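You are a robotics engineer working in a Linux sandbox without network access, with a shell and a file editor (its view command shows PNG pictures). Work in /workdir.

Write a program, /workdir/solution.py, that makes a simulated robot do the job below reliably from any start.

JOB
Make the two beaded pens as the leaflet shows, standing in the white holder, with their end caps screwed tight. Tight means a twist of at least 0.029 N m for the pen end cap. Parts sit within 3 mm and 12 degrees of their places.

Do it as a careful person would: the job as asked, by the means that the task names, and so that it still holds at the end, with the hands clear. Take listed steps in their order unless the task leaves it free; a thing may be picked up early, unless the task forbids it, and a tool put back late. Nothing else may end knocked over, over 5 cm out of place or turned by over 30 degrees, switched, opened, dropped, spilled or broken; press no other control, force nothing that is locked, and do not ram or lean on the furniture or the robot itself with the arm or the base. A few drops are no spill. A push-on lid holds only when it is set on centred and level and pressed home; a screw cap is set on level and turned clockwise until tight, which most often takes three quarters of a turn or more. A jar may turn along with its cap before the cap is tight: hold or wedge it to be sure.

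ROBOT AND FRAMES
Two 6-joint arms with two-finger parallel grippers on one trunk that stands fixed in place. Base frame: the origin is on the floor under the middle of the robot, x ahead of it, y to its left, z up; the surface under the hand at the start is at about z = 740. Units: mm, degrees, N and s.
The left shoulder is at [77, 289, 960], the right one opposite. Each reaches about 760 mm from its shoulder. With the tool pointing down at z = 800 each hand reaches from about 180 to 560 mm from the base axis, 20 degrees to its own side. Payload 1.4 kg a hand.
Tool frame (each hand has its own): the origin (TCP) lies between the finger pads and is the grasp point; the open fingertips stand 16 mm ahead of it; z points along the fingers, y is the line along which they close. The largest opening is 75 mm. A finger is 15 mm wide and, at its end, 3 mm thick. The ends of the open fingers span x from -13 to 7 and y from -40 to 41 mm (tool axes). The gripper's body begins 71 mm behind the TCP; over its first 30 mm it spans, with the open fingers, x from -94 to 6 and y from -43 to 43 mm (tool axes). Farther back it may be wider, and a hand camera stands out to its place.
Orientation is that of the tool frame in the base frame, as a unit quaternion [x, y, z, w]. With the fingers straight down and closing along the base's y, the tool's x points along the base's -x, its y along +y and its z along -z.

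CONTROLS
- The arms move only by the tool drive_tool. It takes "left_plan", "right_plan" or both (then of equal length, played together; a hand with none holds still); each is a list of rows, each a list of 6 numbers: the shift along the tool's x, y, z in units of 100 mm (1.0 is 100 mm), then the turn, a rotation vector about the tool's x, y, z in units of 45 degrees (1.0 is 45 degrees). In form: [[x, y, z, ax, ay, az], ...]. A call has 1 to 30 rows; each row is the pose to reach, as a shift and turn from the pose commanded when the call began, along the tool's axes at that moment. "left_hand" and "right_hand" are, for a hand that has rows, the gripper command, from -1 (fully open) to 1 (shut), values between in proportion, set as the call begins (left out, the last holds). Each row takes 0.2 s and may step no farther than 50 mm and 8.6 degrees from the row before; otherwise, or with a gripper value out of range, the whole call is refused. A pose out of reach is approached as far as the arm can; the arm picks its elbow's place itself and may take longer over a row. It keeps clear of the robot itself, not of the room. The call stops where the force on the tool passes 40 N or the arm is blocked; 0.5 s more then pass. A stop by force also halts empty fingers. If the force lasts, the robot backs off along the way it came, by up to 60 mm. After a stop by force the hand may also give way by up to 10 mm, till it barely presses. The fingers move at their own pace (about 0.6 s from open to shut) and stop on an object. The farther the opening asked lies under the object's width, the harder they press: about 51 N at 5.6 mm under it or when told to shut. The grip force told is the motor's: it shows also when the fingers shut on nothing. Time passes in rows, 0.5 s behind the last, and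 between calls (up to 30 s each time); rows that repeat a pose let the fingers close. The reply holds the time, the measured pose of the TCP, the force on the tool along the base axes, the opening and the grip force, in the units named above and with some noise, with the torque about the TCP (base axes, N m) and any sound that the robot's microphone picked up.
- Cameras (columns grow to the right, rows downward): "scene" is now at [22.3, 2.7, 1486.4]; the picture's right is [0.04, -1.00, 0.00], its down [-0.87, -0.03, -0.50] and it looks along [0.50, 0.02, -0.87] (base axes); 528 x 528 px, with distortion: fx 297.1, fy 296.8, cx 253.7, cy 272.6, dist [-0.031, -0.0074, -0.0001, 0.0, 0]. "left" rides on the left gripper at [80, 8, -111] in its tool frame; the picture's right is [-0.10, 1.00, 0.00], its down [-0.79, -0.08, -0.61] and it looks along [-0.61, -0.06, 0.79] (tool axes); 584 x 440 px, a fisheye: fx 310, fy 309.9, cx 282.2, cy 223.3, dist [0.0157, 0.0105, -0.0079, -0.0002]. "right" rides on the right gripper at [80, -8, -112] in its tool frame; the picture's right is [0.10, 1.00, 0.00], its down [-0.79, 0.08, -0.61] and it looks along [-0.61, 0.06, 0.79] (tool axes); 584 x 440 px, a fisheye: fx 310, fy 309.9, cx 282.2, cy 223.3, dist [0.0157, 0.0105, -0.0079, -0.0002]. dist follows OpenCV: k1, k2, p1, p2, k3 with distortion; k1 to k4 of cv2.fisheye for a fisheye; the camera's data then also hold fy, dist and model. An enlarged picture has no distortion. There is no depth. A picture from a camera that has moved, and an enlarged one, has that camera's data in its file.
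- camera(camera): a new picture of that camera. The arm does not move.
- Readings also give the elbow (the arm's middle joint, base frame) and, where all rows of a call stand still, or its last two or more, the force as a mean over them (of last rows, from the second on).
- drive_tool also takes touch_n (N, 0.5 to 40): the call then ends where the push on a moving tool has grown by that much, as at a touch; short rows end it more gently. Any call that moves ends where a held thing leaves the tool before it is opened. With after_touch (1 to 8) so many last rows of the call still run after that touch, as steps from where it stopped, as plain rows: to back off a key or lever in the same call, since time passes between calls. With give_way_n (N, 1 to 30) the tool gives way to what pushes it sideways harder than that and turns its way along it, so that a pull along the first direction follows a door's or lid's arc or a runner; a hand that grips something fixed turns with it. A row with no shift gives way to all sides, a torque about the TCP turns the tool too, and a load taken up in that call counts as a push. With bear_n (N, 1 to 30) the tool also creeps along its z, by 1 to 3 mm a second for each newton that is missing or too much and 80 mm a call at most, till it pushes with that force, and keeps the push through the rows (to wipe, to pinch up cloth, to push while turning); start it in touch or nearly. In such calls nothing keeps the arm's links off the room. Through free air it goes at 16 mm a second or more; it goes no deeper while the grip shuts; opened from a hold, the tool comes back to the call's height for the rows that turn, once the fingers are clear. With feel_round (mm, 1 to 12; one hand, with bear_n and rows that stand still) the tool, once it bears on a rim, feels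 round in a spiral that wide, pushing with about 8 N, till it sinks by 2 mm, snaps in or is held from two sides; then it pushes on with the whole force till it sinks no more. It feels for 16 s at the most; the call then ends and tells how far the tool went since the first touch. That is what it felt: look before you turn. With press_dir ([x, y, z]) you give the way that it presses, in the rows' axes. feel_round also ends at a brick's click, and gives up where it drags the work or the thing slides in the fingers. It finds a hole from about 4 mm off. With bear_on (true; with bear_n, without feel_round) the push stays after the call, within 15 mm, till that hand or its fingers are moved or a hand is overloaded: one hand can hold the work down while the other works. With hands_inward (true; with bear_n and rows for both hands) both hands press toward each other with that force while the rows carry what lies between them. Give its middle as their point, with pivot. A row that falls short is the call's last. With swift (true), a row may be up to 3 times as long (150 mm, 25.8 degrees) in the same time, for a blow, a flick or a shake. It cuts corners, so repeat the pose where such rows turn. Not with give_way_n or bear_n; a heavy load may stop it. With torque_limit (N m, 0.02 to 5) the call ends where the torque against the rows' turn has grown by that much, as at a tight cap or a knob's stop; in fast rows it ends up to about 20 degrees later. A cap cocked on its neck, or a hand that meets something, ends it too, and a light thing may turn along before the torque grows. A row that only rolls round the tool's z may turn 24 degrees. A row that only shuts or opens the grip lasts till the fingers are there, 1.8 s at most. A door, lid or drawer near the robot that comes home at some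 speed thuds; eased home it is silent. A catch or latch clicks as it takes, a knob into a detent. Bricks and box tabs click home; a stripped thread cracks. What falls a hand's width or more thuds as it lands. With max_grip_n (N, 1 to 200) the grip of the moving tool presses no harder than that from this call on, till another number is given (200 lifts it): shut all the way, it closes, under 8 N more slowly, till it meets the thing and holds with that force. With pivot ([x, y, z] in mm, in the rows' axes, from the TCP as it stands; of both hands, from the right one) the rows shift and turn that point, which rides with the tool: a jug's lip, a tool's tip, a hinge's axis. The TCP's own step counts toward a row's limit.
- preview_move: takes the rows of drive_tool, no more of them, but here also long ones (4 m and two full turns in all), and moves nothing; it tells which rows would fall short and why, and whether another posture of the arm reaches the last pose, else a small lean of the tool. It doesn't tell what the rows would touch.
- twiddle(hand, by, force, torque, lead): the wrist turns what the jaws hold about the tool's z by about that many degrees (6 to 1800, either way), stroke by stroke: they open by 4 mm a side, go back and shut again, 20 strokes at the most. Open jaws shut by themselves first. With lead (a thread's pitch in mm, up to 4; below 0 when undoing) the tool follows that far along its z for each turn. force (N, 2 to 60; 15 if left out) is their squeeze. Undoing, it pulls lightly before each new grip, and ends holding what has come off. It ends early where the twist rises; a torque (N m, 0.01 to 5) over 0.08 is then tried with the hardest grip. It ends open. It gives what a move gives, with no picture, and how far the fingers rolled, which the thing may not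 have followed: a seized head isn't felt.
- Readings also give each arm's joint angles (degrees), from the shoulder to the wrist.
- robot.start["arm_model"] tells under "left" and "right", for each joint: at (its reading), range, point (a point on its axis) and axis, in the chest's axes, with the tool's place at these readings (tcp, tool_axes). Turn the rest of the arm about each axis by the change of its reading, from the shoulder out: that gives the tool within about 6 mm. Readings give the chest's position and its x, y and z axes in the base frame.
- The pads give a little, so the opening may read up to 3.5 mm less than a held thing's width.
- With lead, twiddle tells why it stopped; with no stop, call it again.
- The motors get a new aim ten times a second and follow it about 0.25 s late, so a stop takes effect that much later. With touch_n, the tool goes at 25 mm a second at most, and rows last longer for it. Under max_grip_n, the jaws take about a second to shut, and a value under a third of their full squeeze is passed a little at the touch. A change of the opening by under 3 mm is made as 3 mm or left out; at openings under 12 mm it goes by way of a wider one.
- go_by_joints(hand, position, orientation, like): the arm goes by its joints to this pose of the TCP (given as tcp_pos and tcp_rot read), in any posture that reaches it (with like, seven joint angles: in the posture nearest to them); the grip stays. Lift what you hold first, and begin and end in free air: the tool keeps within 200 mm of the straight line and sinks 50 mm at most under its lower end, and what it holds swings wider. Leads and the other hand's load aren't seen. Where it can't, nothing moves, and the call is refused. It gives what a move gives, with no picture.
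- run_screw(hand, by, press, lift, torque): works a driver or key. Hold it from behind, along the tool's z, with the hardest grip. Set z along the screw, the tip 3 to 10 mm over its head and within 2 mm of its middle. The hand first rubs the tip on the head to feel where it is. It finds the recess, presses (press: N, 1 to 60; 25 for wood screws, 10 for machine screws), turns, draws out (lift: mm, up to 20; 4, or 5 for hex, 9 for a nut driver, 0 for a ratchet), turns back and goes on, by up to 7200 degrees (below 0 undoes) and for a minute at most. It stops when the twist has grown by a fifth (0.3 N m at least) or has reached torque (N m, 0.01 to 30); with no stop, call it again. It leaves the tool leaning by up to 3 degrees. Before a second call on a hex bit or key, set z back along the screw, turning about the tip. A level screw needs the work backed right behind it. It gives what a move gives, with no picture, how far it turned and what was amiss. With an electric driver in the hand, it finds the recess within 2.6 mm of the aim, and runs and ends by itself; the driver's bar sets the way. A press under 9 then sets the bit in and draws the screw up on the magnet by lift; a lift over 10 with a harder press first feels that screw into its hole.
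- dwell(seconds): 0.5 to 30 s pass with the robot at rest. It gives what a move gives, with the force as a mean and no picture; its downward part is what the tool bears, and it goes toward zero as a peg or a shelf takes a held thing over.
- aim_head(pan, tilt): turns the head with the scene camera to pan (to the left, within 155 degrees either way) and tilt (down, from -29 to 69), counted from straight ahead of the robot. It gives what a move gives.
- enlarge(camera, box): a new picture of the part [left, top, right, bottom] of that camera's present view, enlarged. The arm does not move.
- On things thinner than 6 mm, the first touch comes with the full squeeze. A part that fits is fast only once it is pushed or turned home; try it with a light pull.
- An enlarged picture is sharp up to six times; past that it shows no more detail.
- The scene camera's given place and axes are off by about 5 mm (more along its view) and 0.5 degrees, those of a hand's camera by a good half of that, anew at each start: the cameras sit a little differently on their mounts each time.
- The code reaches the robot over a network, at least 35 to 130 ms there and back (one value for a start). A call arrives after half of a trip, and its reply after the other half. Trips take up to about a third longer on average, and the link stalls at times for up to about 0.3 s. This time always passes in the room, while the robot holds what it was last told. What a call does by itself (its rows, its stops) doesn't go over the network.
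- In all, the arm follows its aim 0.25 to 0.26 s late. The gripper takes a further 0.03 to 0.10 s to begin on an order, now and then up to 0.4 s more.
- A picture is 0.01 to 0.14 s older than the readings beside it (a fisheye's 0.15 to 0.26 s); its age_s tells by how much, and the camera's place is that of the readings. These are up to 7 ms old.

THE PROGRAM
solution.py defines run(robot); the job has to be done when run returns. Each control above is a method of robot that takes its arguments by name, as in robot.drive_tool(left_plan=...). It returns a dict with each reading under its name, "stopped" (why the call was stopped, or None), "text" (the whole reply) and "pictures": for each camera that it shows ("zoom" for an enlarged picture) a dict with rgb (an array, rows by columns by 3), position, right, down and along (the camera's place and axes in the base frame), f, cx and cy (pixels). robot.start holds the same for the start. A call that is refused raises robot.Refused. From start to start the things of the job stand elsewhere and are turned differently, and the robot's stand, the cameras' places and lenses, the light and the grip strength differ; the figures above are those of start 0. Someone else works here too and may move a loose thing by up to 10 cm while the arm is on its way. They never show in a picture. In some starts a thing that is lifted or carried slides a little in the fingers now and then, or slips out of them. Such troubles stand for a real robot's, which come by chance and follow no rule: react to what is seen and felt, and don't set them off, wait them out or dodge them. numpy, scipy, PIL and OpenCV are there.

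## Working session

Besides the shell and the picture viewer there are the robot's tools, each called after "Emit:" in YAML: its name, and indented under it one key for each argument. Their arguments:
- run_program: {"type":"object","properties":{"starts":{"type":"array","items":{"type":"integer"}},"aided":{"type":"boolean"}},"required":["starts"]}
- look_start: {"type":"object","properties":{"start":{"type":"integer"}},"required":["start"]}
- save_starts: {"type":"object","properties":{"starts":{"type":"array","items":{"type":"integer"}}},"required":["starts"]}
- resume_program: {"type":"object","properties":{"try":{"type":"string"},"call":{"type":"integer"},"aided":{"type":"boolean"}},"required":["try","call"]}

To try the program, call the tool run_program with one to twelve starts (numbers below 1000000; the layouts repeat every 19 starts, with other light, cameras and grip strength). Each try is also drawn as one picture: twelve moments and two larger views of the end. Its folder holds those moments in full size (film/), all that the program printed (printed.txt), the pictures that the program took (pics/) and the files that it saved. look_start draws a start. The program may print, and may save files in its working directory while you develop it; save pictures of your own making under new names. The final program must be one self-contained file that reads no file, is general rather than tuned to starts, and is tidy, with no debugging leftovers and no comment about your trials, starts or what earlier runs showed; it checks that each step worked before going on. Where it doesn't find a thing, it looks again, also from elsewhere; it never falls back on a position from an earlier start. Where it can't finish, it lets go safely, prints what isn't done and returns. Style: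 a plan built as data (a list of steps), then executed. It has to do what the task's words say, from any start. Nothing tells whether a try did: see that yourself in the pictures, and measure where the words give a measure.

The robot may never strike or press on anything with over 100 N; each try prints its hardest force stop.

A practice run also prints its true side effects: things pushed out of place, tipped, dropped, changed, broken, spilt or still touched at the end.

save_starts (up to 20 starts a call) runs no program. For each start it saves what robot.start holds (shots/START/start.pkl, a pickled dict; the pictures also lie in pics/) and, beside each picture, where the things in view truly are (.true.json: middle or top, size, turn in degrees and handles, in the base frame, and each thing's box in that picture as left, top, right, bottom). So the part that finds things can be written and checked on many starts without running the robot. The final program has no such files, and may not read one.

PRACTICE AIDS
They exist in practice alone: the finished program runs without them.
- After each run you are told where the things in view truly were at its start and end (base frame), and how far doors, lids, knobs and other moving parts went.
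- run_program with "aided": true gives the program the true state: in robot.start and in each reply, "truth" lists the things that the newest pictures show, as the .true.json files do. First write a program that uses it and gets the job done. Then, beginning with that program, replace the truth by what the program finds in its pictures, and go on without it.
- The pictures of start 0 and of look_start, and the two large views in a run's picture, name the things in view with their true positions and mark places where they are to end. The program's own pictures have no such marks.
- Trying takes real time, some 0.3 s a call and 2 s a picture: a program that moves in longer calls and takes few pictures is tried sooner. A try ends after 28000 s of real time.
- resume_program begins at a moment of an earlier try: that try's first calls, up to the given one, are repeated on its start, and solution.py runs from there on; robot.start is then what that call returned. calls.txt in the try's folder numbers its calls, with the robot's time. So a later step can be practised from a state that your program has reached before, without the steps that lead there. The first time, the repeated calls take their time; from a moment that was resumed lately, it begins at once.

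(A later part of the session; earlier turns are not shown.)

```bash
cd /workdir; cat dev/hook.py; cat dev/x8.py dev/x12.py dev/build.py dev/sub.py dev/ck.py dev/replay.py; grep -n -i "thud" runs/033_start125/calls.txt runs/033_start125/log.txt | cut -c1-300; ls runs | tail -30
```

```text
# ================================================================ DEV ONLY
import pickle, time, traceback
np.set_printoptions(precision=2, suppress=True, linewidth=200)
LOGF = open('log.txt', 'w'); REC = []; LAST = []; STATE = dict(n=0, t=0)
def say(*a): print('%3d %6.1f' % (STATE['n'], STATE['t']), *a, file=LOGF, flush=True)
class Recorder:
    def __init__(s, robot): s.r = robot; s.start = robot.start; s.Refused = robot.Refused; s.keep('start', {}, robot.start)
    def keep(s, name, kw, r):
        q = {k: v for k, v in r.items() if k != 'pictures'}
        q['pictures'] = {c: {a: b for a, b in p.items() if a != 'rgb'} for c, p in (r.get('pictures') or {}).items()}
        REC.append((name, kw, q)); STATE['t'] = r.get('time_s', STATE['t'])
    def __getattr__(s, name):
        def call(**kw):
            r = getattr(s.r, name)(**kw); STATE['n'] += 1; s.keep(name, kw, r); return r
        return call
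_reg = register
def register(*a, **k):
    r = _reg(*a, **k); k = len(a) > 6 and not a[6]
    if k: say('      plain %.2f against %.2f' % (r[2], LAST[2]))
    if not k or r[2] > max(0.7, LAST[2] + 0.15): LAST[:] = r
    return r
def overlay(W, v, names):
    im = (v.rgb * 255).astype(np.uint8).copy(); cam = v.camera + ' camera'; every = [*W.things, *SHOULDERS]
    for n in [m for m in every if any(k == m or (k in FURNITURE and k in W.lineage(m)) for k in names)]:
        pose = inverse(W.pose(cam)) @ W.pose(n); o = Outline(v, pose, W.solids(n), W.bodies([m for m in every if m != n], cam))
        for q in v.pixels(carry(pose, o.points)):
            cv2.circle(im, tuple(int(round(a * 16)) for a in q), 12, (255, 0, 0) if 'pink' not in n and 'orange' not in n else (0, 255, 0), -1, cv2.LINE_AA, 4)
    return im
def versus(W, name):
    T = REC[-1][2].get('truth') if REC else None
    if T and name in W.things and W.things[name].parent in SHOULDERS:
        c = W.point(name, (PARTS[name].height / 2 if name in PARTS else 76) * UP); t = min(T, key=lambda t: np.linalg.norm(t['centre'] - W.point(W.things[name].parent, GRASP)) + 500 * (('able pen' in t['name']) != (name not in PARTS)))
        say('      held', name, 'true-belief', (t['centre'] - c).round(1), 'tilt true', t['tilt'], 'belief %.0f' % np.degrees(np.arccos(W.pose(name)[2, 2])))
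_fit = World.fit
def fit(W, v, name, *a, **k):
    ok = _fit(W, v, name, *a, **k); say('   fit', v.camera, name, 'OK' if ok else 'FAIL', '%.2f' % LAST[2], LAST[0])
    versus(W, name)
    v.names = getattr(v, 'names', []) + [name]
    if STATE.get('draw', True): cv2.imwrite('ov_%03d.jpg' % STATE['n'], overlay(W, v, v.names)[:, :, ::-1], [cv2.IMWRITE_JPEG_QUALITY, 88])
    return ok
World.fit = fit
_play = Rig.play
def play(s, hand, poses, **k):
    ok = _play(s, hand, poses, **k); r = s.reply; e = untwist(inverse(poses[-1]) @ s.world.read_pose[hand])
    say('play', hand, len(poses), {a: round(b, 2) if isinstance(b, float) else b for a, b in k.items()} or '', 'at', s.world.point(hand).round(1), 'err', s.world.read_pose[hand][:3, 3] - poses[-1][:3, 3], '%.1f' % np.linalg.norm(e[3:]),
        'F', r[hand + '_wrist_force'], 'w', r[hand + '_gripper_width'], r[hand + '_grip_force'], r['stopped'] or '', ' | '.join(l for l in r['text'].split('\n') if l and not any(l.startswith(x) for x in ('left_', 'right_', 'left j', 'right j', 'time_s', 'chest', 'head', 'truth')))[:260])
    return ok
Rig.play = play
def _traced(name):
    f = getattr(Maker, name)
    def g(s, *a, **k):
        say('==', name, *[x for x in a if isinstance(x, str)]); r = f(s, *a, **k); return r
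    setattr(Maker, name, g)
for _n in [*vars(Maker), *vars(Finder)]:
    if callable(getattr(Maker, _n)) and _n not in ('close_in', 'look', 'see', 'along', 'hole', 'upright', 'lean', 'watch', 'guide', 'foot', 'lift', 'entered', '__init__'): _traced(_n)
_watch=Maker.watch
def watch(s,*a,**k):
    r=_watch(s,*a,**k); say('WATCHED',s.foot(*a[:2]),'lean %.1f'%s.lean(a[0]),'lift %.1f'%s.lift(a[1])); return r
Maker.watch=watch
def from_truth(T):
    out = {}; caps = sorted([x for x in T if x['name'] == 'pen end cap'], key=lambda x: x['centre'][1])
    for n, c, y in (('right board', caps[0], 30), ('left board', caps[1], -30)):
        R = turn(z=c['yaw']); out[n] = frame((*(c['centre'] - R @ [0, y, 0])[:2], 740), R)
    P = [x for x in T if x['name'] == 'beadable pen']; R = turn(z=P[0]['yaw'])
    out['rest'] = frame((*(np.mean([p['centre'] for p in P], 0) - R @ [3, 0, 0])[:2], 740), R)
    H = [x for x in T if x['name'] == 'pen holder'][0]; out['holder'] = frame((*H['centre'][:2], 740), turn(z=H['yaw']))
    return out
def checkpoint(m, tag):
    pickle.dump({k: v for k, v in vars(m).items() if k not in ('robot', 'reply', 'lenses')} | {'lenses': {h: {a: b for a, b in vars(v).items() if a not in ('rgb', 'hsv', 'maps')} for h, v in m.lenses.items()}} | {'world': {k: v for k, v in vars(m.world).items() if k != 'things'}, 'things': {n: (t.parent, t.seat) for n, t in m.world.things.items()}}, open('ck_%03d.pkl' % STATE['n'], 'wb')); say('CHECKPOINT', tag)
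def restore(robot, data):
    m = Maker.__new__(Maker); d = pickle.loads(data); W = World.__new__(World); W.setbacks = []; vars(W).update(d.pop('world'))
    S = dict({n: p.solids for n, p in PARTS.items()}, **{'left board': BOARD, 'right board': BOARD, 'rest': REST, 'holder': HOLDER, 'pink pen': pen('pink'), 'teal pen': pen('teal')})
    W.things = {n: Thing(p, s, S.get(n, [])) for n, (p, s) in d.pop('things').items()}
    for h, v in list(d['lenses'].items()): d['lenses'][h] = View.__new__(View); vars(d['lenses'][h]).update(v)
    if 'backdrop' in W.things: W.things['backdrop'].solids = backdrop(W)[1]
    vars(m).update(d); m.world, m.robot, m.reply = W, robot, robot.start; return m
def run(robot):
    try: main(Recorder(robot))
    except Exception: say(traceback.format_exc()); print(traceback.format_exc()[-600:])
    pickle.dump(REC, open('rec.pkl', 'wb'))
def tell(tag):
    T=[r for r in REC if r[2].get('truth')][-1][2]['truth']
    say('TRUTH',tag,*['%s %s yaw %s tilt %s z %s |'%(t['name'][-6:],t['centre'][:2],t['yaw'],t['tilt'],t['foot_top_z'][0]) for t in T if t['name'] in('pen end cap','beadable pen','pen holder') and (t['centre'][2]>800 or t['name']=='pen holder')])
def resync(m):
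    m.world.take_readings(m.robot.start if 'left_tcp_pos' in m.robot.start else m.robot.dwell(seconds=0.5))
    if not hasattr(m,'aim'): m.aim=dict(m.world.read_pose)
_co=carry_out
def carry_out(m,step,tr):
    r=_co(m,step,tr); checkpoint(m,' '.join(step)); return r
_T=Trouble.__init__
def _ti(s,*a): say('TROUBLE',*a); _T(s,*a)
Trouble.__init__=_ti
_rf=refined
def refined(W,v,name,g):
    r=_rf(W,v,name,g); say('   refined',v.camera,name,len(g),'%.2f'%r[0][0],r[0][1][:3,3],'axis',r[0][1][:3,2])
    if v.camera!='scene' and v.lens is None:
        old=W.things[name]; W.things[name]=Thing(None,r[0][1]@frame(-bulk(name)),old.solids); cv2.imwrite('ov_%03d.jpg'%STATE['n'],overlay(W,v,[name])[:,:,::-1]); W.things[name]=old
    return r
def main(robot): real_run(robot)
def main(robot):
    m=restore(robot,CK); W=m.world; resync(m); name,pn='left cap','pink pen'
    hand=m.bring(name,pn); m.enter(hand,name,pn)
    m.guide(hand,name,pn,-6*UP,(2,2,1.6),tries=3); say('NOW CLINGING')
    m.bring=lambda *a: hand
    m.nudge(hand,6*UP)
    m.thread(name,pn); del m.bring
    tell('end')
    m.withdraw()
"build.py [experiment [checkpoint.pkl]] -> solution.py"
import sys,glob,base64
s=''.join(open(f).read() for f in sorted(glob.glob('/workdir/src/p*.py')))
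if len(sys.argv)>1:
    s=s.replace('\ndef run(robot):','\ndef real_run(robot):')+open('/workdir/dev/hook.py').read()
    if len(sys.argv)>2: s+='import base64\nCK=base64.b64decode(%r)\nSTATE["n"]=%d\n'%(base64.b64encode(open(sys.argv[2],'rb').read()),int(sys.argv[2].split("_")[-1][:-4]))
    s+=open(f'/workdir/dev/{sys.argv[1]}.py').read()
compile(s,'solution.py','exec'); open('/workdir/solution.py','w').write(s)
def sub(p,*pairs):
    p='/workdir/src/'+p if '/' not in p else p; s=open(p).read()
    for a,b in pairs:
        assert s.count(a)==1,(p,a,s.count(a)); s=s.replace(a,b)
    open(p,'w').write(s)
def between(p,a,b,new):
    p='/workdir/src/'+p; s=open(p).read(); i=s.index(a); j=s.index(b,i+1) if b else len(s); open(p,'w').write(s[:i]+new+s[j:])
"offline: load(run,n) -> Maker restored from a checkpoint"
import os,sys,glob,json
os.makedirs('/tmp/fake',exist_ok=True); os.chdir('/tmp/fake')
for f in sorted(glob.glob('/workdir/src/p*.py')): exec(compile(open(f).read().replace('\ndef run(robot):','\ndef real_run(robot):'),f,'exec'),globals())
exec(open('/workdir/dev/hook.py').read()); STATE['draw']=False
_o=open('/workdir/dev/off.py').read(); exec(_o[_o.index('def loadpic'):_o.index('def overlay')]); exec(_o[_o.index('def sheet'):_o.index('_reg=')])
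def load(run,n=None):
    class R: start={}
    f=sorted(glob.glob(f'/workdir/runs/{run}/ck_*.pkl'))[-1] if n is None else f'/workdir/runs/{run}/ck_{n:03d}.pkl'
    m=restore(R,open(f,'rb').read())
    if 'backdrop' in m.world.things: m.world.things['backdrop'].solids=backdrop(m.world)[1]
    return m
def pic(run,n,cam):
    return View(cam,loadpic(sorted(glob.glob(f'/workdir/runs/{run}/pics/*.png'))[n] if n<0 else glob.glob(f'/workdir/runs/{run}/pics/{n:03d}_*.png')[0]))
def wire(W,v,names,im=None):
    im=(v.rgb**.5*255).astype(np.uint8).copy() if im is None else im; cam=v.camera+' camera'
    for n in names:
        pose=inverse(W.pose(cam))@W.pose(n)
        for s in W.solids(n):
            rim,_=s.rim(inverse(pose)[:3,3],1.5)
            for q in v.pixels(carry(pose,rim)):
                if np.abs(q).max()<3000: cv2.circle(im,tuple(int(round(a*16)) for a in q),12,(255,0,0),-1,cv2.LINE_AA,4)
    return im
"replay(run, upto): the present code on a try's recorded replies"
exec(open('/workdir/dev/ck.py').read()); sys.path.insert(0,'/workdir/dev')
from drops import picfiles
class Done(Exception): pass
class Replay:
    class Refused(Exception): pass
    def __init__(s,run,first=0,upto=10**9):
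        s.run,s.R,s.n,s.upto=run,pickle.load(open(f'/workdir/runs/{run}/rec.pkl','rb')),first,upto
        s.start=dict(s.R[0][2],pictures={c:loadpic(f'/workdir/runs/{run}/pics/000_{c}.png') for c in('scene','left','right')})
    def __getattr__(s,name):
        def call(**kw):
            s.n+=1
            if s.n>=min(len(s.R),s.upto+1): raise Done('end')
            nm,k,r=s.R[s.n]
            if nm!=name or k.get('camera')!=kw.get('camera'): raise Done('call %d: %s %s, recorded %s %s'%(s.n,name,kw.get('camera'),nm,k.get('camera')))
            if name in('camera','enlarge'): r=dict(r,pictures={list(r['pictures'])[0]:loadpic(picfiles(s.run)[s.n])})
            return r
        return call
def say(*a): print('%3d %6.1f' % (STATE['n'], STATE['t']), *a)
runs/033_start125/log.txt:972:587  813.1 play right 1 {'max_grip_n': 200, 'right_hand': 0.2} at [442.4  10.  904.8] err [4.  4.8 6.3] 1.7 F [0.2, 0.5, 0.5] w 30.0 0.0  heard: thud
026_start94
027_start90
028_start90
029_start100
029_start101
029_start102
029_start103
029_start104
029_start105
029_start108
029_start109
029_start110
029_start111
029_start113
029_start99
030_start2
031_start2
032_start113
033_start114
033_start115
033_start116
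033_start117
033_start118
033_start119
033_start120
033_start121
033_start125
033_start126
033_start127
033_start131
```

```bash
cd /workdir; cat dev/fake.py dev/fake_extra.py dev/dry.sh; cat dev/notes.py dev/enters.py dev/watchstat.py dev/ov.py dev/raw.py
```

```text
"kinematic dry run of solution.py (dev build): fake.py layouts..."
import sys,os,pickle,json,time
os.makedirs('/tmp/fake',exist_ok=True); os.chdir('/tmp/fake')
exec(compile(open('/workdir/solution.py').read(),'solution.py','exec'),globals())
def jm(h,p):
    a=joint_angles(h,p); return -90 if a is None else min((a-JOINT_RANGE[:,0]).min(),(JOINT_RANGE[:,1]-a).min())
class Fake:
    class Refused(Exception): pass
    def __init__(s,st):
        s.start=pickle.load(open(f'/workdir/shots/{st}/start.pkl','rb')); s.start['truth']=json.load(open(f'/workdir/shots/{st}/pics/000_scene.true.json'))['things']
        s.r={k:v for k,v in s.start.items() if k not in('pictures','truth','arm_model')}; s.r['text']=''; s.worst=99; s.calls=0; s.cmd={}; s.rng=np.random.default_rng(st)
    def drive_tool(s,**k):
        r=s.r=dict(s.r); s.calls+=1
        for h in SHOULDERS:
            if h+'_plan' in k:
                p0=s.cmd.setdefault(h,frame(r[h+'_tcp_pos'],Rotation.from_quat(r[h+'_tcp_rot']).as_matrix())); rows=np.array(k[h+'_plan'])*np.repeat([100,45],3)
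                d=np.diff(np.r_[np.zeros((1,6)),rows],axis=0); assert np.linalg.norm(d[:,:3],axis=1).max()<50 and len(rows)<=30
                a=np.linalg.norm(d[:,3:],axis=1).max()
                if a>8.6: s.big=max(getattr(s,'big',0),a)
                for row in rows:
                    p=p0@twist(row); s.worst=min(s.worst,jm(h,p))
                s.cmd[h]=p; p=shifted(p,s.rng.standard_normal(3)*[.5,.5,1.2])
                r[h+'_tcp_pos']=p[:3,3]; r[h+'_tcp_rot']=Rotation.from_matrix(p[:3,:3]).as_quat(); r[h+'_joint angles']=np.insert(joint_angles(h,p),2,0); r['time_s']+=.2*len(rows)+.6
                if h+'_hand' in k: r[h+'_gripper_width']=(1-k[h+'_hand'])*37.5 or s.width(h)
        return r
    def width(s,h):
        return STATE['w']-.5
_sz=Maker.seize
def sz(s,h,n,w,f): STATE['w']=w; return _sz(s,h,n,w,f)
Maker.seize=sz
Maker.look=lambda s,c,names,*a,**k:(STATE.__setitem__('pics',STATE.get('pics',0)+1),[True]*len(names))[1]
_in=Maker.__init__
def init(s,r):
    _in(s,r); STATE['m']=s
    for h in SHOULDERS: s.world.state[s.world.slots[h+' joints']]+=r.r.rng.standard_normal(6)*(1.2,1,1,2,2.2,4)
Maker.__init__=init
if os.path.exists('/workdir/dev/fake_extra.py'): exec(open('/workdir/dev/fake_extra.py').read())
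_ch=cheapest
def cheapest(o,f,what=None):
    r=_ch(o,f,what)
    if what: COST.append((what,r[0])); say('   cheapest',what,'%.1f'%r[0])
    return r
for st in map(int,sys.argv[1:] or range(19)):
    COST=[]; LOGF=open(f'log{st}.txt','w'); STATE.update(n=0,t=0,pics=0); f=Fake(st); t=time.time(); run(f)
    print(st,'margin %.0f'%f.worst,'calls',f.calls,'pics',STATE['pics'],'sim %.0f'%f.r['time_s'],'cpu %.0f'%(time.time()-t),getattr(f,'big',''),[(w,round(c)) for w,c in COST if c>20])
def _ff(s):
    for n,p in from_truth(s.robot.start['truth']).items(): s.world.put(n,None,p,ON_TABLE)
    for h in SHOULDERS: s.park(h)
    p,so=backdrop(s.world); s.world.put('backdrop',None,p,np.zeros(6),so)
Maker.find_furniture=_ff
_dt=Fake.drive_tool
def dt(s,**k):
    r=_dt(s,**k); r['stopped']=None
    if 'torque_limit' in k:
        s.st=getattr(s,'st',0)+1
        if s.st%4!=1: r['stopped']='torque'; s.cmd={}
    return r
Fake.drive_tool=dt
checkpoint=lambda *a:None
_pl=Rig.play
def pl(s,h,poses,**k):
    m=[jm(h,p) for p in poses]; i=int(np.argmin(m))
    if m[i]<0:
        st=[f.name for f in traceback.extract_stack() if f.name in vars(Maker) or f.name in vars(Rig)]
        a=joint_angles(h,poses[i]); print('   LIMIT',h,'%.0f'%m[i],'%d/%d'%(i,len(m)),st,None if a is None else a.round(0))
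    return _pl(s,h,poses,**k)
Rig.play=pl
Rig.picture=lambda *a,**k:None
World.fit=lambda *a,**k:True
cd /workdir; (python3 dev/fake.py 0 1 2 3 4 5 6 7 8 9 > /tmp/f1.txt 2>&1 & python3 dev/fake.py 10 11 12 13 14 15 16 17 18 > /tmp/f2.txt 2>&1; wait); cat /tmp/f1.txt /tmp/f2.txt | grep -v "all done" | sed 's/screwing the cap of the/screw/g'
"notes.py RUN...: unusual lines in replies"
import pickle,glob,sys,re
for a in sys.argv[1:]:
  for run in sorted(glob.glob('/workdir/runs/%03d_*'%int(a))):
    try: R=pickle.load(open(run+'/rec.pkl','rb'))
    except Exception: continue
    for n,(a,k,r) in enumerate(R):
        for l in r.get('text','').split('\n'):
            if l and not any(l.startswith(x) for x in ('left_', 'right_', 'left j', 'right j', 'time_s', 'chest', 'head', 'truth')) and 'torque grew' not in l and a=='drive_tool': print(run.split('/')[-1],n,l[:200])
"enters.py RUN...: pushes per part"
import glob,re,sys,collections,numpy as np
S=collections.defaultdict(list)
for a in sys.argv[1:]:
  for f in sorted(glob.glob('/workdir/runs/%03d_*/log.txt'%int(a))):
    L=open(f).read().split('\n')
    for i,l in enumerate(L):
        if '== enter' in l:
            name=' '.join(l.split()[5:7]); j=next((k for k in range(i,len(L)) if '== release' in L[k] or 'TROUBLE' in L[k]),len(L)-1)
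            w=[np.array(re.search(r'\[(.*?)\]',x).group(1).split(),float) for x in L[i:j] if 'WATCHED' in x]
            lag=max([np.linalg.norm(np.array(re.search(r'err \[(.*?)\]',x).group(1).split(),float)) for x in L[i:j] if ' play ' in x] or [0])
            n=sum(x[2]<1.0 for x in w)+('TROUBLE' in L[j]); S[name].append(n)
            if n>1 or 'TROUBLE' in L[j]: print(f.split('/')[3],l.split()[0],name,n,'T' if 'TROUBLE' in L[j] else '','lag %.0f'%lag,' '.join('(%.1f %.1f %.1f)'%tuple(x) for x in w)[:230])
for k,v in S.items(): print(k,len(v),collections.Counter(v))
import glob,sys,re,collections
for run in sys.argv[1:]:
  for f in sorted(glob.glob(f'/workdir/runs/{run}_*/log.txt')):
    out=[]; cur=None
    for l in open(f):
        w=l.split()
        if len(w)<4: continue
        if w[2:4]==['==','enter']: cur=dict(hand=w[4],name=w[5]+' '+w[6],s=[],n=0,last=None); out.append(cur)
        elif w[2] in('TROUBLE',) or w[2:4]==['==','release']: cur=None
        elif cur and w[2]=='fit' and w[3]!=cur['hand'] and w[4]+' '+w[5]==cur['name']: cur['s'].append(float(w[7]))
        elif cur and w[2]=='WATCHED': cur['n']+=1; cur['last']=re.search(r'\[(.*?)\]',l).group(1).split()
    print(f.split('/')[-2][4:],' | '.join('%s %s w%d seen %d/%d z%s'%(c['name'][:7],c['hand'][0],c['n'],sum(x>.42 for x in c['s']),len(c['s']),c['last'][2] if c['last'] else '') for c in out if 'cap' in c['name'] or c['n']>5 or min(c['s']+[1])<.42))
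"ov.py RUN[_start] a-b,c cols width -> /tmp/m0.png from overlays"
import sys,glob
sys.path.insert(0,'/workdir/dev')
from mont import mont
r,_,st=sys.argv[1].partition('_')
run=glob.glob('/workdir/runs/%03d_start%s'%(int(r),st or '*'))[0]; fs=[]
for a in sys.argv[2].split(','):
    lo,hi=(a.split('-')+[a])[:2]
    for n in range(int(lo),int(hi)+1): fs+=glob.glob(run+'/ov_%03d.jpg'%n)
mont(fs,int(sys.argv[3]) if len(sys.argv)>3 else 4,w=int(sys.argv[4]) if len(sys.argv)>4 else 440)
"raw.py RUN_START calls cols width -> /tmp/m0.png : the raw pictures of these calls"
import cv2,numpy as np,glob,pickle,sys
a,b=sys.argv[1].split('_'); run=f'/workdir/runs/{int(a):03d}_start{b}'
R=pickle.load(open(run+'/rec.pkl','rb')); fs=[f for f in sorted(glob.glob(run+'/pics/*.png')) if not f.split('/')[-1].startswith('000')]
first=int(open(run+'/log.txt').readline().split()[0]) if len(sys.argv)<=5 else int(sys.argv[5])
calls=[i for i,r in enumerate(R) if r[0] in('camera','enlarge')]
import json
J=[(f,json.load(open(f[:-4]+'.json'))) for f in fs]
def match(i):
    p=list(R[i][2]['pictures'].values())[0]; return min(J,key=lambda j:np.abs(np.array(j[1]['position'])-p['position']).sum()+abs(j[1]['f']-p['f'])+100*np.abs(np.array(j[1]['along'])-p['along']).sum())[0]
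m={i:match(i) for i in calls}; w=int(sys.argv[4]); c=int(sys.argv[3]); ims=[]
off=int(sys.argv[5]) if len(sys.argv)>5 else 0
for n in map(int,sys.argv[2].split(',')):
    im=cv2.imread(m[n-off]); im=cv2.resize(im,(w,int(w*im.shape[0]/im.shape[1])),interpolation=cv2.INTER_AREA); im=np.pad(im,((0,max(0,w-im.shape[0])),(0,0),(0,0)))[:w]
    im=((im/255)**.7*255).astype(np.uint8); cv2.putText(im,str(n),(3,14),0,.5,(0,255,255),1); ims.append(im)
ims+=[ims[0]*0]*(-len(ims)%c); cv2.imwrite('/tmp/m0.png',np.vstack([np.hstack(ims[i:i+c]) for i in range(0,len(ims),c)]))
```

```bash
cd /workdir; awk '$1>=516 && $1<=600' runs/033_start125/log.txt | grep -v "plain" | cut -c1-170
```

```text
517  754.8    fit left green round OK 0.85 [-0.15  0.19  1.1  -0.11 -0.34 -1.27]
517  754.8    fit left teal pen OK 0.94 [0.6  0.83 0.01 0.26 0.04 0.04]
517  754.8    fit left right cap OK 0.90 [-1.58  0.24 -0.09 -0.17  0.16 -0.09]
517  754.8    fit right teal pen OK 0.94 [ 0.1  -0.55 -0.85  0.03 -0.01 -0.  ]
517  754.8    fit right right cap OK 0.96 [ 0.64 -0.11  0.92  0.01  1.18 -0.01]
517  754.8 WATCHED [ 0.56 -2.58 17.31] lean 3.1 lift 0.1
517  754.8 == enter right right cap teal pen
518  757.2 play right 5  at [450.2  16.4 921.4] err [ 1.92 -0.26  3.45] 0.4 F [0.3, -0.5, -0.7] w 11.0 22.7  
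519  758.4 play right 3  at [448.1  14.8 914.6] err [ 0.86 -0.45  0.73] 0.0 F [-0.7, -0.1, 0.0] w 11.0 23.0  
520  759.4 play right 2  at [448.8  14.4 915.1] err [ 0.27 -0.85 -1.41] 0.2 F [-3.8, -2.0, -1.5] w 11.0 21.9  
522  759.4    fit left green round OK 0.79 [-0.26  0.15  0.18  0.15 -0.05 -2.03]
522  759.4    fit left teal pen OK 1.00 [-0.03 -0.02  0.26 -0.01 -0.02 -0.01]
522  759.4    fit left right cap OK 0.56 [-0.98  0.51 -1.38 -0.02 -0.04  0.01]
522  759.4    fit right teal pen OK 1.00 [ 0.01  0.12 -0.04 -0.03 -0.03 -0.03]
522  759.4    fit right right cap OK 0.92 [ 0.48 -0.   -0.06  0.    0.46  0.  ]
522  759.4 WATCHED [-1.32 -0.64  1.58] lean 4.2 lift 0.5
523  761.9 play right 5  at [448.9  15.3 917.3] err [-0.03  0.91 -3.62] 0.5 F [1.1, 0.7, 0.0] w 11.0 22.8  
524  762.9 play right 2  at [449.2  14.8 917.2] err [ 0.27  1.2  -3.82] 0.5 F [1.4, -0.2, 0.0] w 11.0 22.8  
526  762.9    fit left green round OK 0.89 [-0.22  0.12  0.04 -0.03 -0.1  -0.52]
526  762.9    fit left teal pen OK 1.00 [-0.03 -0.03  0.08 -0.   -0.03 -0.01]
526  762.9    fit left right cap OK 0.92 [ 0.94 -0.2   0.56 -0.37 -0.39  0.05]
526  762.9    fit right teal pen OK 0.96 [ 1.23  0.75 -0.65 -0.1   0.18 -0.02]
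526  762.9    fit right right cap OK 0.96 [ 0.37  0.04 -0.03 -0.02  0.21  0.02]
526  762.9 WATCHED [0.01 1.67 5.18] lean 1.4 lift 0.2
527  764.6 play right 2  at [448.2  14.7 917.4] err [-0.33  0.87 -4.32] 0.6 F [1.2, -0.4, 0.0] w 11.0 22.5  
528  765.6 play right 2  at [448.9  13.6 917.3] err [-0.35  0.18 -4.52] 0.6 F [0.7, 0.6, 0.0] w 11.0 21.9  
530  765.6    fit left green round OK 0.87 [-0.21  0.13  0.12 -0.02 -0.11 -0.28]
530  765.6    fit left teal pen OK 1.00 [-0.05 -0.02  0.06  0.   -0.02 -0.01]
530  765.6    fit left right cap OK 1.00 [-0.12  0.08  0.01 -0.15  0.02  0.06]
530  765.6    fit right teal pen OK 0.96 [-0.05 -0.04 -0.2  -0.07  0.06 -0.02]
530  765.6    fit right right cap OK 0.73 [-0.35  0.04 -0.06 -0.   -0.28  0.02]
530  765.6 WATCHED [-0.01 -1.17  4.59] lean 1.3 lift 0.2
531  768.0 play right 5  at [449.8  15.2 913.4] err [0.55 0.61 1.68] 0.2 F [0.0, 0.2, 0.7] w 11.0 22.3  
532  769.4 play right 4  at [453.1  17.  912.2] err [4.67 3.55 7.26] 1.3 F [0.8, 0.4, 2.2] w 11.0 22.3  
534  769.4    fit left green round OK 0.85 [ 0.54  3.45 -0.13  0.05 -0.05  0.11]
534  769.4    fit left teal pen OK 0.54 [ 0.26  0.32 -0.06  0.07  0.01  0.15]
534  769.4    fit left right cap FAIL 0.00 [-1.91 -0.07  0.36 -0.81  0.06 -0.9 ]
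534  769.4    fit right teal pen OK 1.00 [ 0.29  0.16  0.01 -0.04  0.06  0.01]
534  769.4    fit right right cap OK 0.92 [ 0.21  0.01 -0.04 -0.03 -0.04 -0.01]
534  769.4 WATCHED [ 3.8   3.04 -0.23] lean 0.8 lift -0.0
535  772.4 play right 8  at [449.2  13.6 917.9] err [ 0.15  0.18 -5.92] 0.5 F [0.1, 1.3, -1.0] w 11.0 22.6  
537  772.4    fit left green round OK 0.83 [-1.37 -3.63  0.33  0.95 -0.2  -0.23]
537  772.4    fit left teal pen OK 1.00 [-0.48  0.86  0.03 -0.41 -0.26 -0.02]
537  772.4    fit left right cap FAIL 0.00 [-2.03 -0.02  0.11 -0.23  2.15 -0.05]
537  772.4    fit right teal pen OK 1.00 [ 0.32  0.3   0.64 -0.12  0.19 -0.04]
537  772.4    fit right right cap OK 0.88 [-0.23 -0.09  0.14 -0.04 -2.51 -0.03]
537  772.4 WATCHED [1.71 0.54 4.58] lean 1.0 lift 0.8
538  774.2 play right 2  at [448.8  14.  918.7] err [ 1.46  1.12 -4.92] 0.4 F [-0.8, 0.4, 0.3] w 11.0 22.3  
539  775.2 play right 2  at [447.1  11.8 920.1] err [ 1.24  0.5  -3.52] 0.4 F [0.4, 1.3, -0.8] w 11.0 22.7  
540  776.2 play right 2  at [446.9  11.8 918.8] err [ 1.04 -0.11 -2.22] 0.4 F [1.3, 0.9, 0.0] w 11.0 22.3  
542  776.2    fit left green round OK 0.84 [-0.96 -1.87  0.09 -0.18  0.05 -0.38]
542  776.2    fit left teal pen OK 0.96 [-0.51  0.67  0.05 -0.37 -0.22 -0.01]
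542  776.2    fit left right cap FAIL 0.00 [-0.95 -0.96  0.49 -0.58 -1.26 -1.44]
542  776.2    fit right teal pen OK 1.00 [-0.49 -0.31 -0.58  0.04 -0.09  0.01]
542  776.2    fit right right cap OK 0.73 [ 0.08 -0.15  0.14 -0.01 -1.87 -0.03]
542  776.2 WATCHED [-0.84 -2.08  5.95] lean 2.6 lift 0.4
543  778.0 play right 2  at [446.2  13.7 918.6] err [-0.69 -0.19 -1.07] 0.3 F [-1.7, -2.3, -1.3] w 11.0 22.5  
544  779.0 play right 2  at [447.3  13.1 918.2] err [-0.97 -0.79 -0.06] 0.2 F [-1.0, -1.3, 0.2] w 11.0 22.6  
546  779.0    fit left green round OK 0.90 [-0.65 -1.77  0.04 -0.14 -0.01  0.04]
546  779.0    fit left teal pen OK 1.00 [-0.57  0.69  0.07 -0.28 -0.16 -0.  ]
546  779.0    fit left right cap FAIL 0.00 [-0.43 -0.29  0.37 -0.58  0.93 -1.5 ]
546  779.0    fit right teal pen OK 1.00 [ 0.14 -0.62 -0.54  0.09  0.05 -0.  ]
546  779.0    fit right right cap OK 0.88 [ 0.06 -0.02  0.04 -0.03 -1.33 -0.02]
546  779.0 WATCHED [-0.39 -1.51  5.7 ] lean 3.8 lift -0.1
547  780.9 play right 2  at [447.9  14.2 917.5] err [-0.86 -1.1  -0.86] 0.2 F [-2.4, -0.1, 0.0] w 11.0 22.7  
549  780.9    fit left green round OK 0.90 [-0.45 -1.58 -0.01 -0.09  0.05 -0.01]
549  780.9    fit left teal pen OK 1.00 [-0.57  0.69  0.05 -0.22 -0.12  0.  ]
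549  780.9    fit left right cap OK 1.00 [-0.49  0.17 -0.16 -0.4  -0.25 -0.06]
549  780.9    fit right teal pen OK 1.00 [-0.15 -0.57 -0.36  0.1   0.    0.  ]
549  780.9    fit right right cap OK 0.88 [-0.08 -0.08  0.04 -0.04 -0.49 -0.  ]
549  780.9 WATCHED [-0.05 -1.59  4.9 ] lean 1.7 lift -0.2
550  783.2 play right 5  at [451.4  17.9 912.1] err [2.34 1.21 4.14] 0.7 F [-2.1, -1.5, 0.5] w 11.0 21.9  
551  784.6 play right 4  at [453.7  18.9 911.9] err [ 7.73  4.96 10.  ] 2.3 F [1.2, 1.1, 2.6] w 11.0 22.3  
553  784.6    fit left green round OK 0.85 [ 0.46  2.75  0.16  0.3  -0.04  0.23]
553  784.6    fit left teal pen OK 0.43 [-0.94 -0.29  0.2  -1.06 -0.2   0.55]
553  784.6    fit left right cap FAIL 0.00 [0. 0. 0. 0. 0. 0.]
553  784.6    fit right teal pen OK 0.95 [ 0.42  0.29 -0.03 -0.06  0.08  0.02]
553  784.6    fit right right cap OK 0.87 [ 0.09 -0.02 -0.   -0.   -0.48 -0.01]
553  784.6 WATCHED [ 5.28  3.83 -0.29] lean 4.5 lift 0.2
554  787.6 play right 8  at [449.9  15.1 920.2] err [ 0.94 -0.2   0.04] 0.2 F [-1.1, -0.1, -0.6] w 11.0 22.3  
556  787.6    fit left green round OK 0.80 [-1.04 -3.39 -0.06  1.1  -0.13 -0.11]
556  787.6    fit left teal pen OK 0.96 [ 0.08 -0.02 -0.1   0.01  0.08  0.03]
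556  787.6    fit left right cap FAIL 0.00 [-3.6   0.75  0.34 -0.72  1.18  0.44]
556  787.6    fit right teal pen OK 0.95 [-0.12  0.14  1.17 -0.21  0.23 -0.06]
556  787.6    fit right right cap OK 0.85 [ 0.18 -0.02  0.09 -0.03 -2.18 -0.05]
556  787.6 WATCHED [3.9  2.1  6.46] lean 4.1 lift 0.9
557  789.5 play right 3  at [447.1  13.3 921.6] err [0.36 0.35 0.4 ] 0.5 F [-1.2, -0.6, -0.2] w 11.0 23.0  
558  790.7 play right 3  at [447.3  13.  918.2] err [0.46 0.05 0.8 ] 0.2 F [-0.8, -1.1, 0.3] w 11.0 22.7  
560  790.7    fit left green round OK 0.92 [-0.21 -0.21  0.01  0.02 -0.06 -0.06]
560  790.7    fit left teal pen OK 0.96 [-0.1   0.07 -0.05 -0.02 -0.06 -0.03]
560  790.7    fit left right cap FAIL 0.00 [0. 0. 0. 0. 0. 0.]
560  790.7    fit right teal pen OK 1.00 [ 0.1  -0.09  0.26  0.01 -0.01 -0.06]
560  790.7    fit right right cap OK 0.96 [ 0.23  0.   -0.08 -0.04 -1.02 -0.03]
560  790.7 WATCHED [ 0.92 -0.48  4.46] lean 0.9 lift 0.9
561  793.0 play right 5  at [448.1  14.  912.4] err [1.16 1.15 5.06] 0.5 F [0.1, -0.2, 0.5] w 11.0 22.9  
562  794.2 play right 3  at [451.4  16.2 911.7] err [5.09 4.42 9.26] 1.6 F [0.5, 2.0, 1.9] w 11.0 22.1  
564  794.2    fit left green round OK 0.85 [0.8  5.   0.01 0.1  0.09 0.21]
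564  794.2    fit left teal pen OK 0.46 [ 0.41  2.92 -0.38  0.78  0.44  0.13]
564  794.2    fit left right cap FAIL 0.00 [0. 0. 0. 0. 0. 0.]
564  794.2    fit right teal pen OK 0.80 [ 0.24  0.35 -0.01 -0.22  0.23  0.05]
564  794.2    fit right right cap OK 1.00 [ 0.26 -0.01 -0.12 -0.02 -0.54 -0.02]
564  794.2 WATCHED [ 4.62  3.96 -1.35] lean 2.8 lift 0.6
565  797.0 play right 7  at [447.   13.5 918.1] err [ 0.46  0.45 -1.3 ] 0.3 F [-0.2, -0.7, -0.5] w 11.0 22.3  
567  797.0    fit left green round OK 0.76 [-1.45 -4.46  0.38  1.25 -0.11 -0.26]
567  797.0    fit left teal pen OK 1.00 [-0.46  0.84 -0.17 -0.4  -0.25 -0.01]
567  797.0    fit left right cap FAIL 0.33 [-5.16  0.68  0.47 -0.02  0.96 -0.2 ]
567  797.0    fit right teal pen OK 1.00 [-0.32  0.11  1.73 -0.24  0.15 -0.04]
567  797.0    fit right right cap OK 0.96 [ 0.25  0.   -0.04 -0.02 -1.33 -0.04]
567  797.0 WATCHED [2.73 2.51 2.81] lean 2.1 lift 2.2
568  798.9 play right 3  at [444.2  11.9 916.7] err [ 1.24  0.99 -4.08] 0.4 F [1.8, 2.0, -0.5] w 11.0 22.7  
569  799.9 play right 2  at [444.   10.9 919.2] err [ 1.69  0.99 -3.9 ] 0.3 F [0.7, 0.2, 0.1] w 11.0 22.4  
571  799.9    fit left green round OK 0.81 [-0.49 -1.95  0.13 -0.17  0.04 -0.31]
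571  799.9    fit left teal pen OK 1.00 [-0.38  0.52 -0.11 -0.4  -0.24  0.01]
571  799.9    fit left right cap FAIL 0.00 [-5.47 -1.17  1.89 -0.25  1.   -1.68]
571  799.9    fit right teal pen OK 0.96 [-0.08 -0.33  0.24 -0.06  0.08 -0.  ]
571  799.9    fit right right cap OK 0.92 [ 0.18  0.03 -0.02 -0.03 -0.71 -0.03]
571  799.9 WATCHED [-0.84 -0.48  4.22] lean 2.3 lift 2.3
572  801.7 play right 2  at [443.9  11.2 919.1] err [ 1.49  0.35 -4.  ] 0.5 F [0.0, 0.5, -0.7] w 11.0 21.8  
574  801.7    fit left green round OK 0.76 [-0.2  -1.58  0.06 -0.09  0.14 -0.17]
574  801.7    fit left teal pen OK 1.00 [-0.42  0.48 -0.06 -0.32 -0.19  0.01]
574  801.7    fit left right cap FAIL 0.00 [-4.09  1.25  2.36  0.45 -1.37 -1.89]
574  801.7    fit right teal pen OK 1.00 [-0.08 -0.67 -0.21  0.08  0.01 -0.  ]
574  801.7    fit right right cap OK 0.96 [ 0.16  0.02 -0.06 -0.02 -0.57 -0.02]
574  801.7 WATCHED [-1.05 -0.7   4.41] lean 2.7 lift 2.1
575  803.3 play right 2  at [443.7  11.7 919.9] err [ 0.79 -0.32 -3.3 ] 0.5 F [-0.1, -0.7, -1.2] w 11.0 22.6  
577  803.3    fit left green round OK 0.78 [ 0.03 -1.49  0.01 -0.18 -0.03 -0.07]
577  803.3    fit left teal pen OK 1.00 [-0.44  0.48 -0.05 -0.26 -0.15  0.01]
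577  803.3    fit left right cap FAIL 0.00 [-4.67 -0.71  1.96 -1.03 -1.08 -0.56]
577  803.3    fit right teal pen OK 0.94 [-0.05 -0.63 -0.07  0.09 -0.02  0.  ]
577  803.3    fit right right cap OK 0.94 [ 0.12  0.04 -0.02 -0.01 -0.31 -0.02]
577  803.3 WATCHED [-1.09 -0.72  5.37] lean 2.9 lift 2.0
578  805.6 play right 5  at [443.5  13.1 914.4] err [ 0.39 -0.01  1.2 ] 0.3 F [0.0, -0.6, -0.1] w 11.0 22.0  
579  806.9 play right 3  at [445.2  13.9 912. ] err [1.99 0.89 4.4 ] 0.6 F [0.9, 0.5, 0.6] w 11.0 23.0  
581  806.9    fit left green round OK 0.84 [ 0.44  0.42  0.04  0.03 -0.01  0.02]
581  806.9    fit left teal pen OK 0.59 [-4.3   4.04  0.06  1.68  1.65  1.22]
581  806.9    fit left right cap FAIL 0.00 [-6.02  0.76  3.47  0.61 -1.45 -0.91]
581  806.9    fit right teal pen OK 0.52 [-0.36  1.85 -1.52 -0.03 -0.21 -0.48]
581  806.9    fit right right cap OK 0.96 [ 0.13  0.02 -0.03 -0.01 -0.24 -0.02]
581  806.9 WATCHED [ 0.55  2.32 -2.41] lean 3.8 lift 2.1
582  809.2 play right 4  at [448.6  15.9 911.6] err [5.89 5.51 9.93] 1.9 F [1.6, 0.3, 3.4] w 11.0 23.0  
583  810.4 play right 3  at [448.   14.6 911.2] err [ 8.3  7.6 11.8] 2.7 F [0.2, -0.5, 2.6] w 11.0 22.6  
584  811.4 play right 2  at [447.3  13.5 911.4] err [ 8.3  7.9 12.2] 2.9 F [0.2, 0.7, 2.7] w 11.0 22.3  
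584  811.4 == land teal pen holder
586  811.4    fit left green round OK 0.86 [-0.1  -2.46  1.89  0.65 -0.17 -0.12]
586  811.4    fit left teal pen OK 0.86 [ 1.22 -2.18 -0.03 -1.09 -0.62  0.02]
586  811.4    fit left right cap FAIL 0.00 [-3.3   0.55  1.53 -0.4   0.58 -1.34]
586  811.4    fit right teal pen OK 0.98 [-2.03  1.83  0.65  0.09  0.53 -0.02]
586  811.4    fit right right cap OK 0.96 [ 0.19  0.   -0.12 -0.01  0.13 -0.01]
586  811.4 WATCHED [-1.43 -0.35 -2.72] lean 5.6 lift 0.1
586  811.4 == release right cap teal pen
587  813.1 play right 1 {'max_grip_n': 200, 'right_hand': 0.2} at [442.4  10.  904.8] err [4.  4.8 6.3] 1.7 F [0.2, 0.5, 0.5] w 30.0 0.0  heard: thud
587  813.1 == land right cap teal pen
588  814.3 play right 3  at [427.4  -9.3 945.9] err [ 2.01  2.01 -1.03] 0.3 F [-0.2, 0.6, 0.6] w 30.0 0.0  
589  814.3    fit left teal pen OK 0.93 [ 0.18 -0.25  0.12 -0.37 -0.24  0.06]
589  814.3    fit left right cap FAIL 0.11 [-0.07  0.05 -0.19 -0.17 -0.26 -0.42]
590  814.3    fit left teal pen OK 0.88 [ 0.23 -0.4  -0.01 -0.27 -0.19  0.08]
590  814.3    fit left right cap OK 0.69 [  2.61   2.95 -13.74  -1.66   0.48   0.78]
590  814.3 CHECKPOINT thread right cap teal pen
590  814.3 == tighten right cap teal pen
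590  814.3 == thread right cap teal pen
590  814.3 == park left
591  836.9 play left 17  at [ 355.8  345.4 1068.4] err [ 0.63 -0.07 -0.31] 0.2 F [-1.8, -0.2, -1.8] w 31.9 0.0  
592  837.9 play right 1 {'max_grip_n': 200, 'right_hand': 0.31} at [427.1 -10.1 945.4] err [ 1.71  1.11 -1.63] 0.1 F [0.4, 0.7, -0.1] w 26.2 0.1  
593  841.0 play right 12  at [415.9 -17.6 824.4] err [ 0.7   0.22 -0.14] 0.3 F [0.2, 0.0, -0.1] w 26.2 0.0  
594  841.0    fit right right OK 0.77 [ 0.36 -0.1  -0.48 -0.09 -0.05 -0.04]
594  841.0    fit right holder OK 0.77 [ 0.46 -0.01 -0.36 -0.07 -0.11 -0.01]
594  841.0    fit right teal pen OK 0.95 [-0.09  0.9   0.06 -0.13 -0.14 -0.02]
595  843.5 play right 7  at [443.6  10.6 810.9] err [0.11 0.46 1.66] 0.5 F [-0.4, 0.2, 0.8] w 26.2 0.1  
596  844.7 play right 3  at [444.5  11.4 807.2] err [-0.59 -0.19  0.54] 0.3 F [-1.2, -0.8, 0.9] w 26.2 0.0  
597  845.8 play right 2  at [445.4  11.8 807.8] err [-0.14 -0.13 -0.2 ] 0.3 F [0.2, 0.2, 0.3] w 26.2 0.0  
598  845.8    fit right teal pen OK 0.81 [-2.27 -0.82 -2.49 -0.14 -0.08 -0.02]
599  847.2 play right 3  at [446.1  11.5 810.7] err [ 0.09 -1.51  1.19] 0.3 F [0.7, -0.8, 0.2] w 26.2 0.0  
600  848.3 play right 2  at [445.2  12.9 808.1] err [ 0.63 -0.33  0.81] 0.3 F [-0.2, -0.1, 1.1] w 26.2 0.0  
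```

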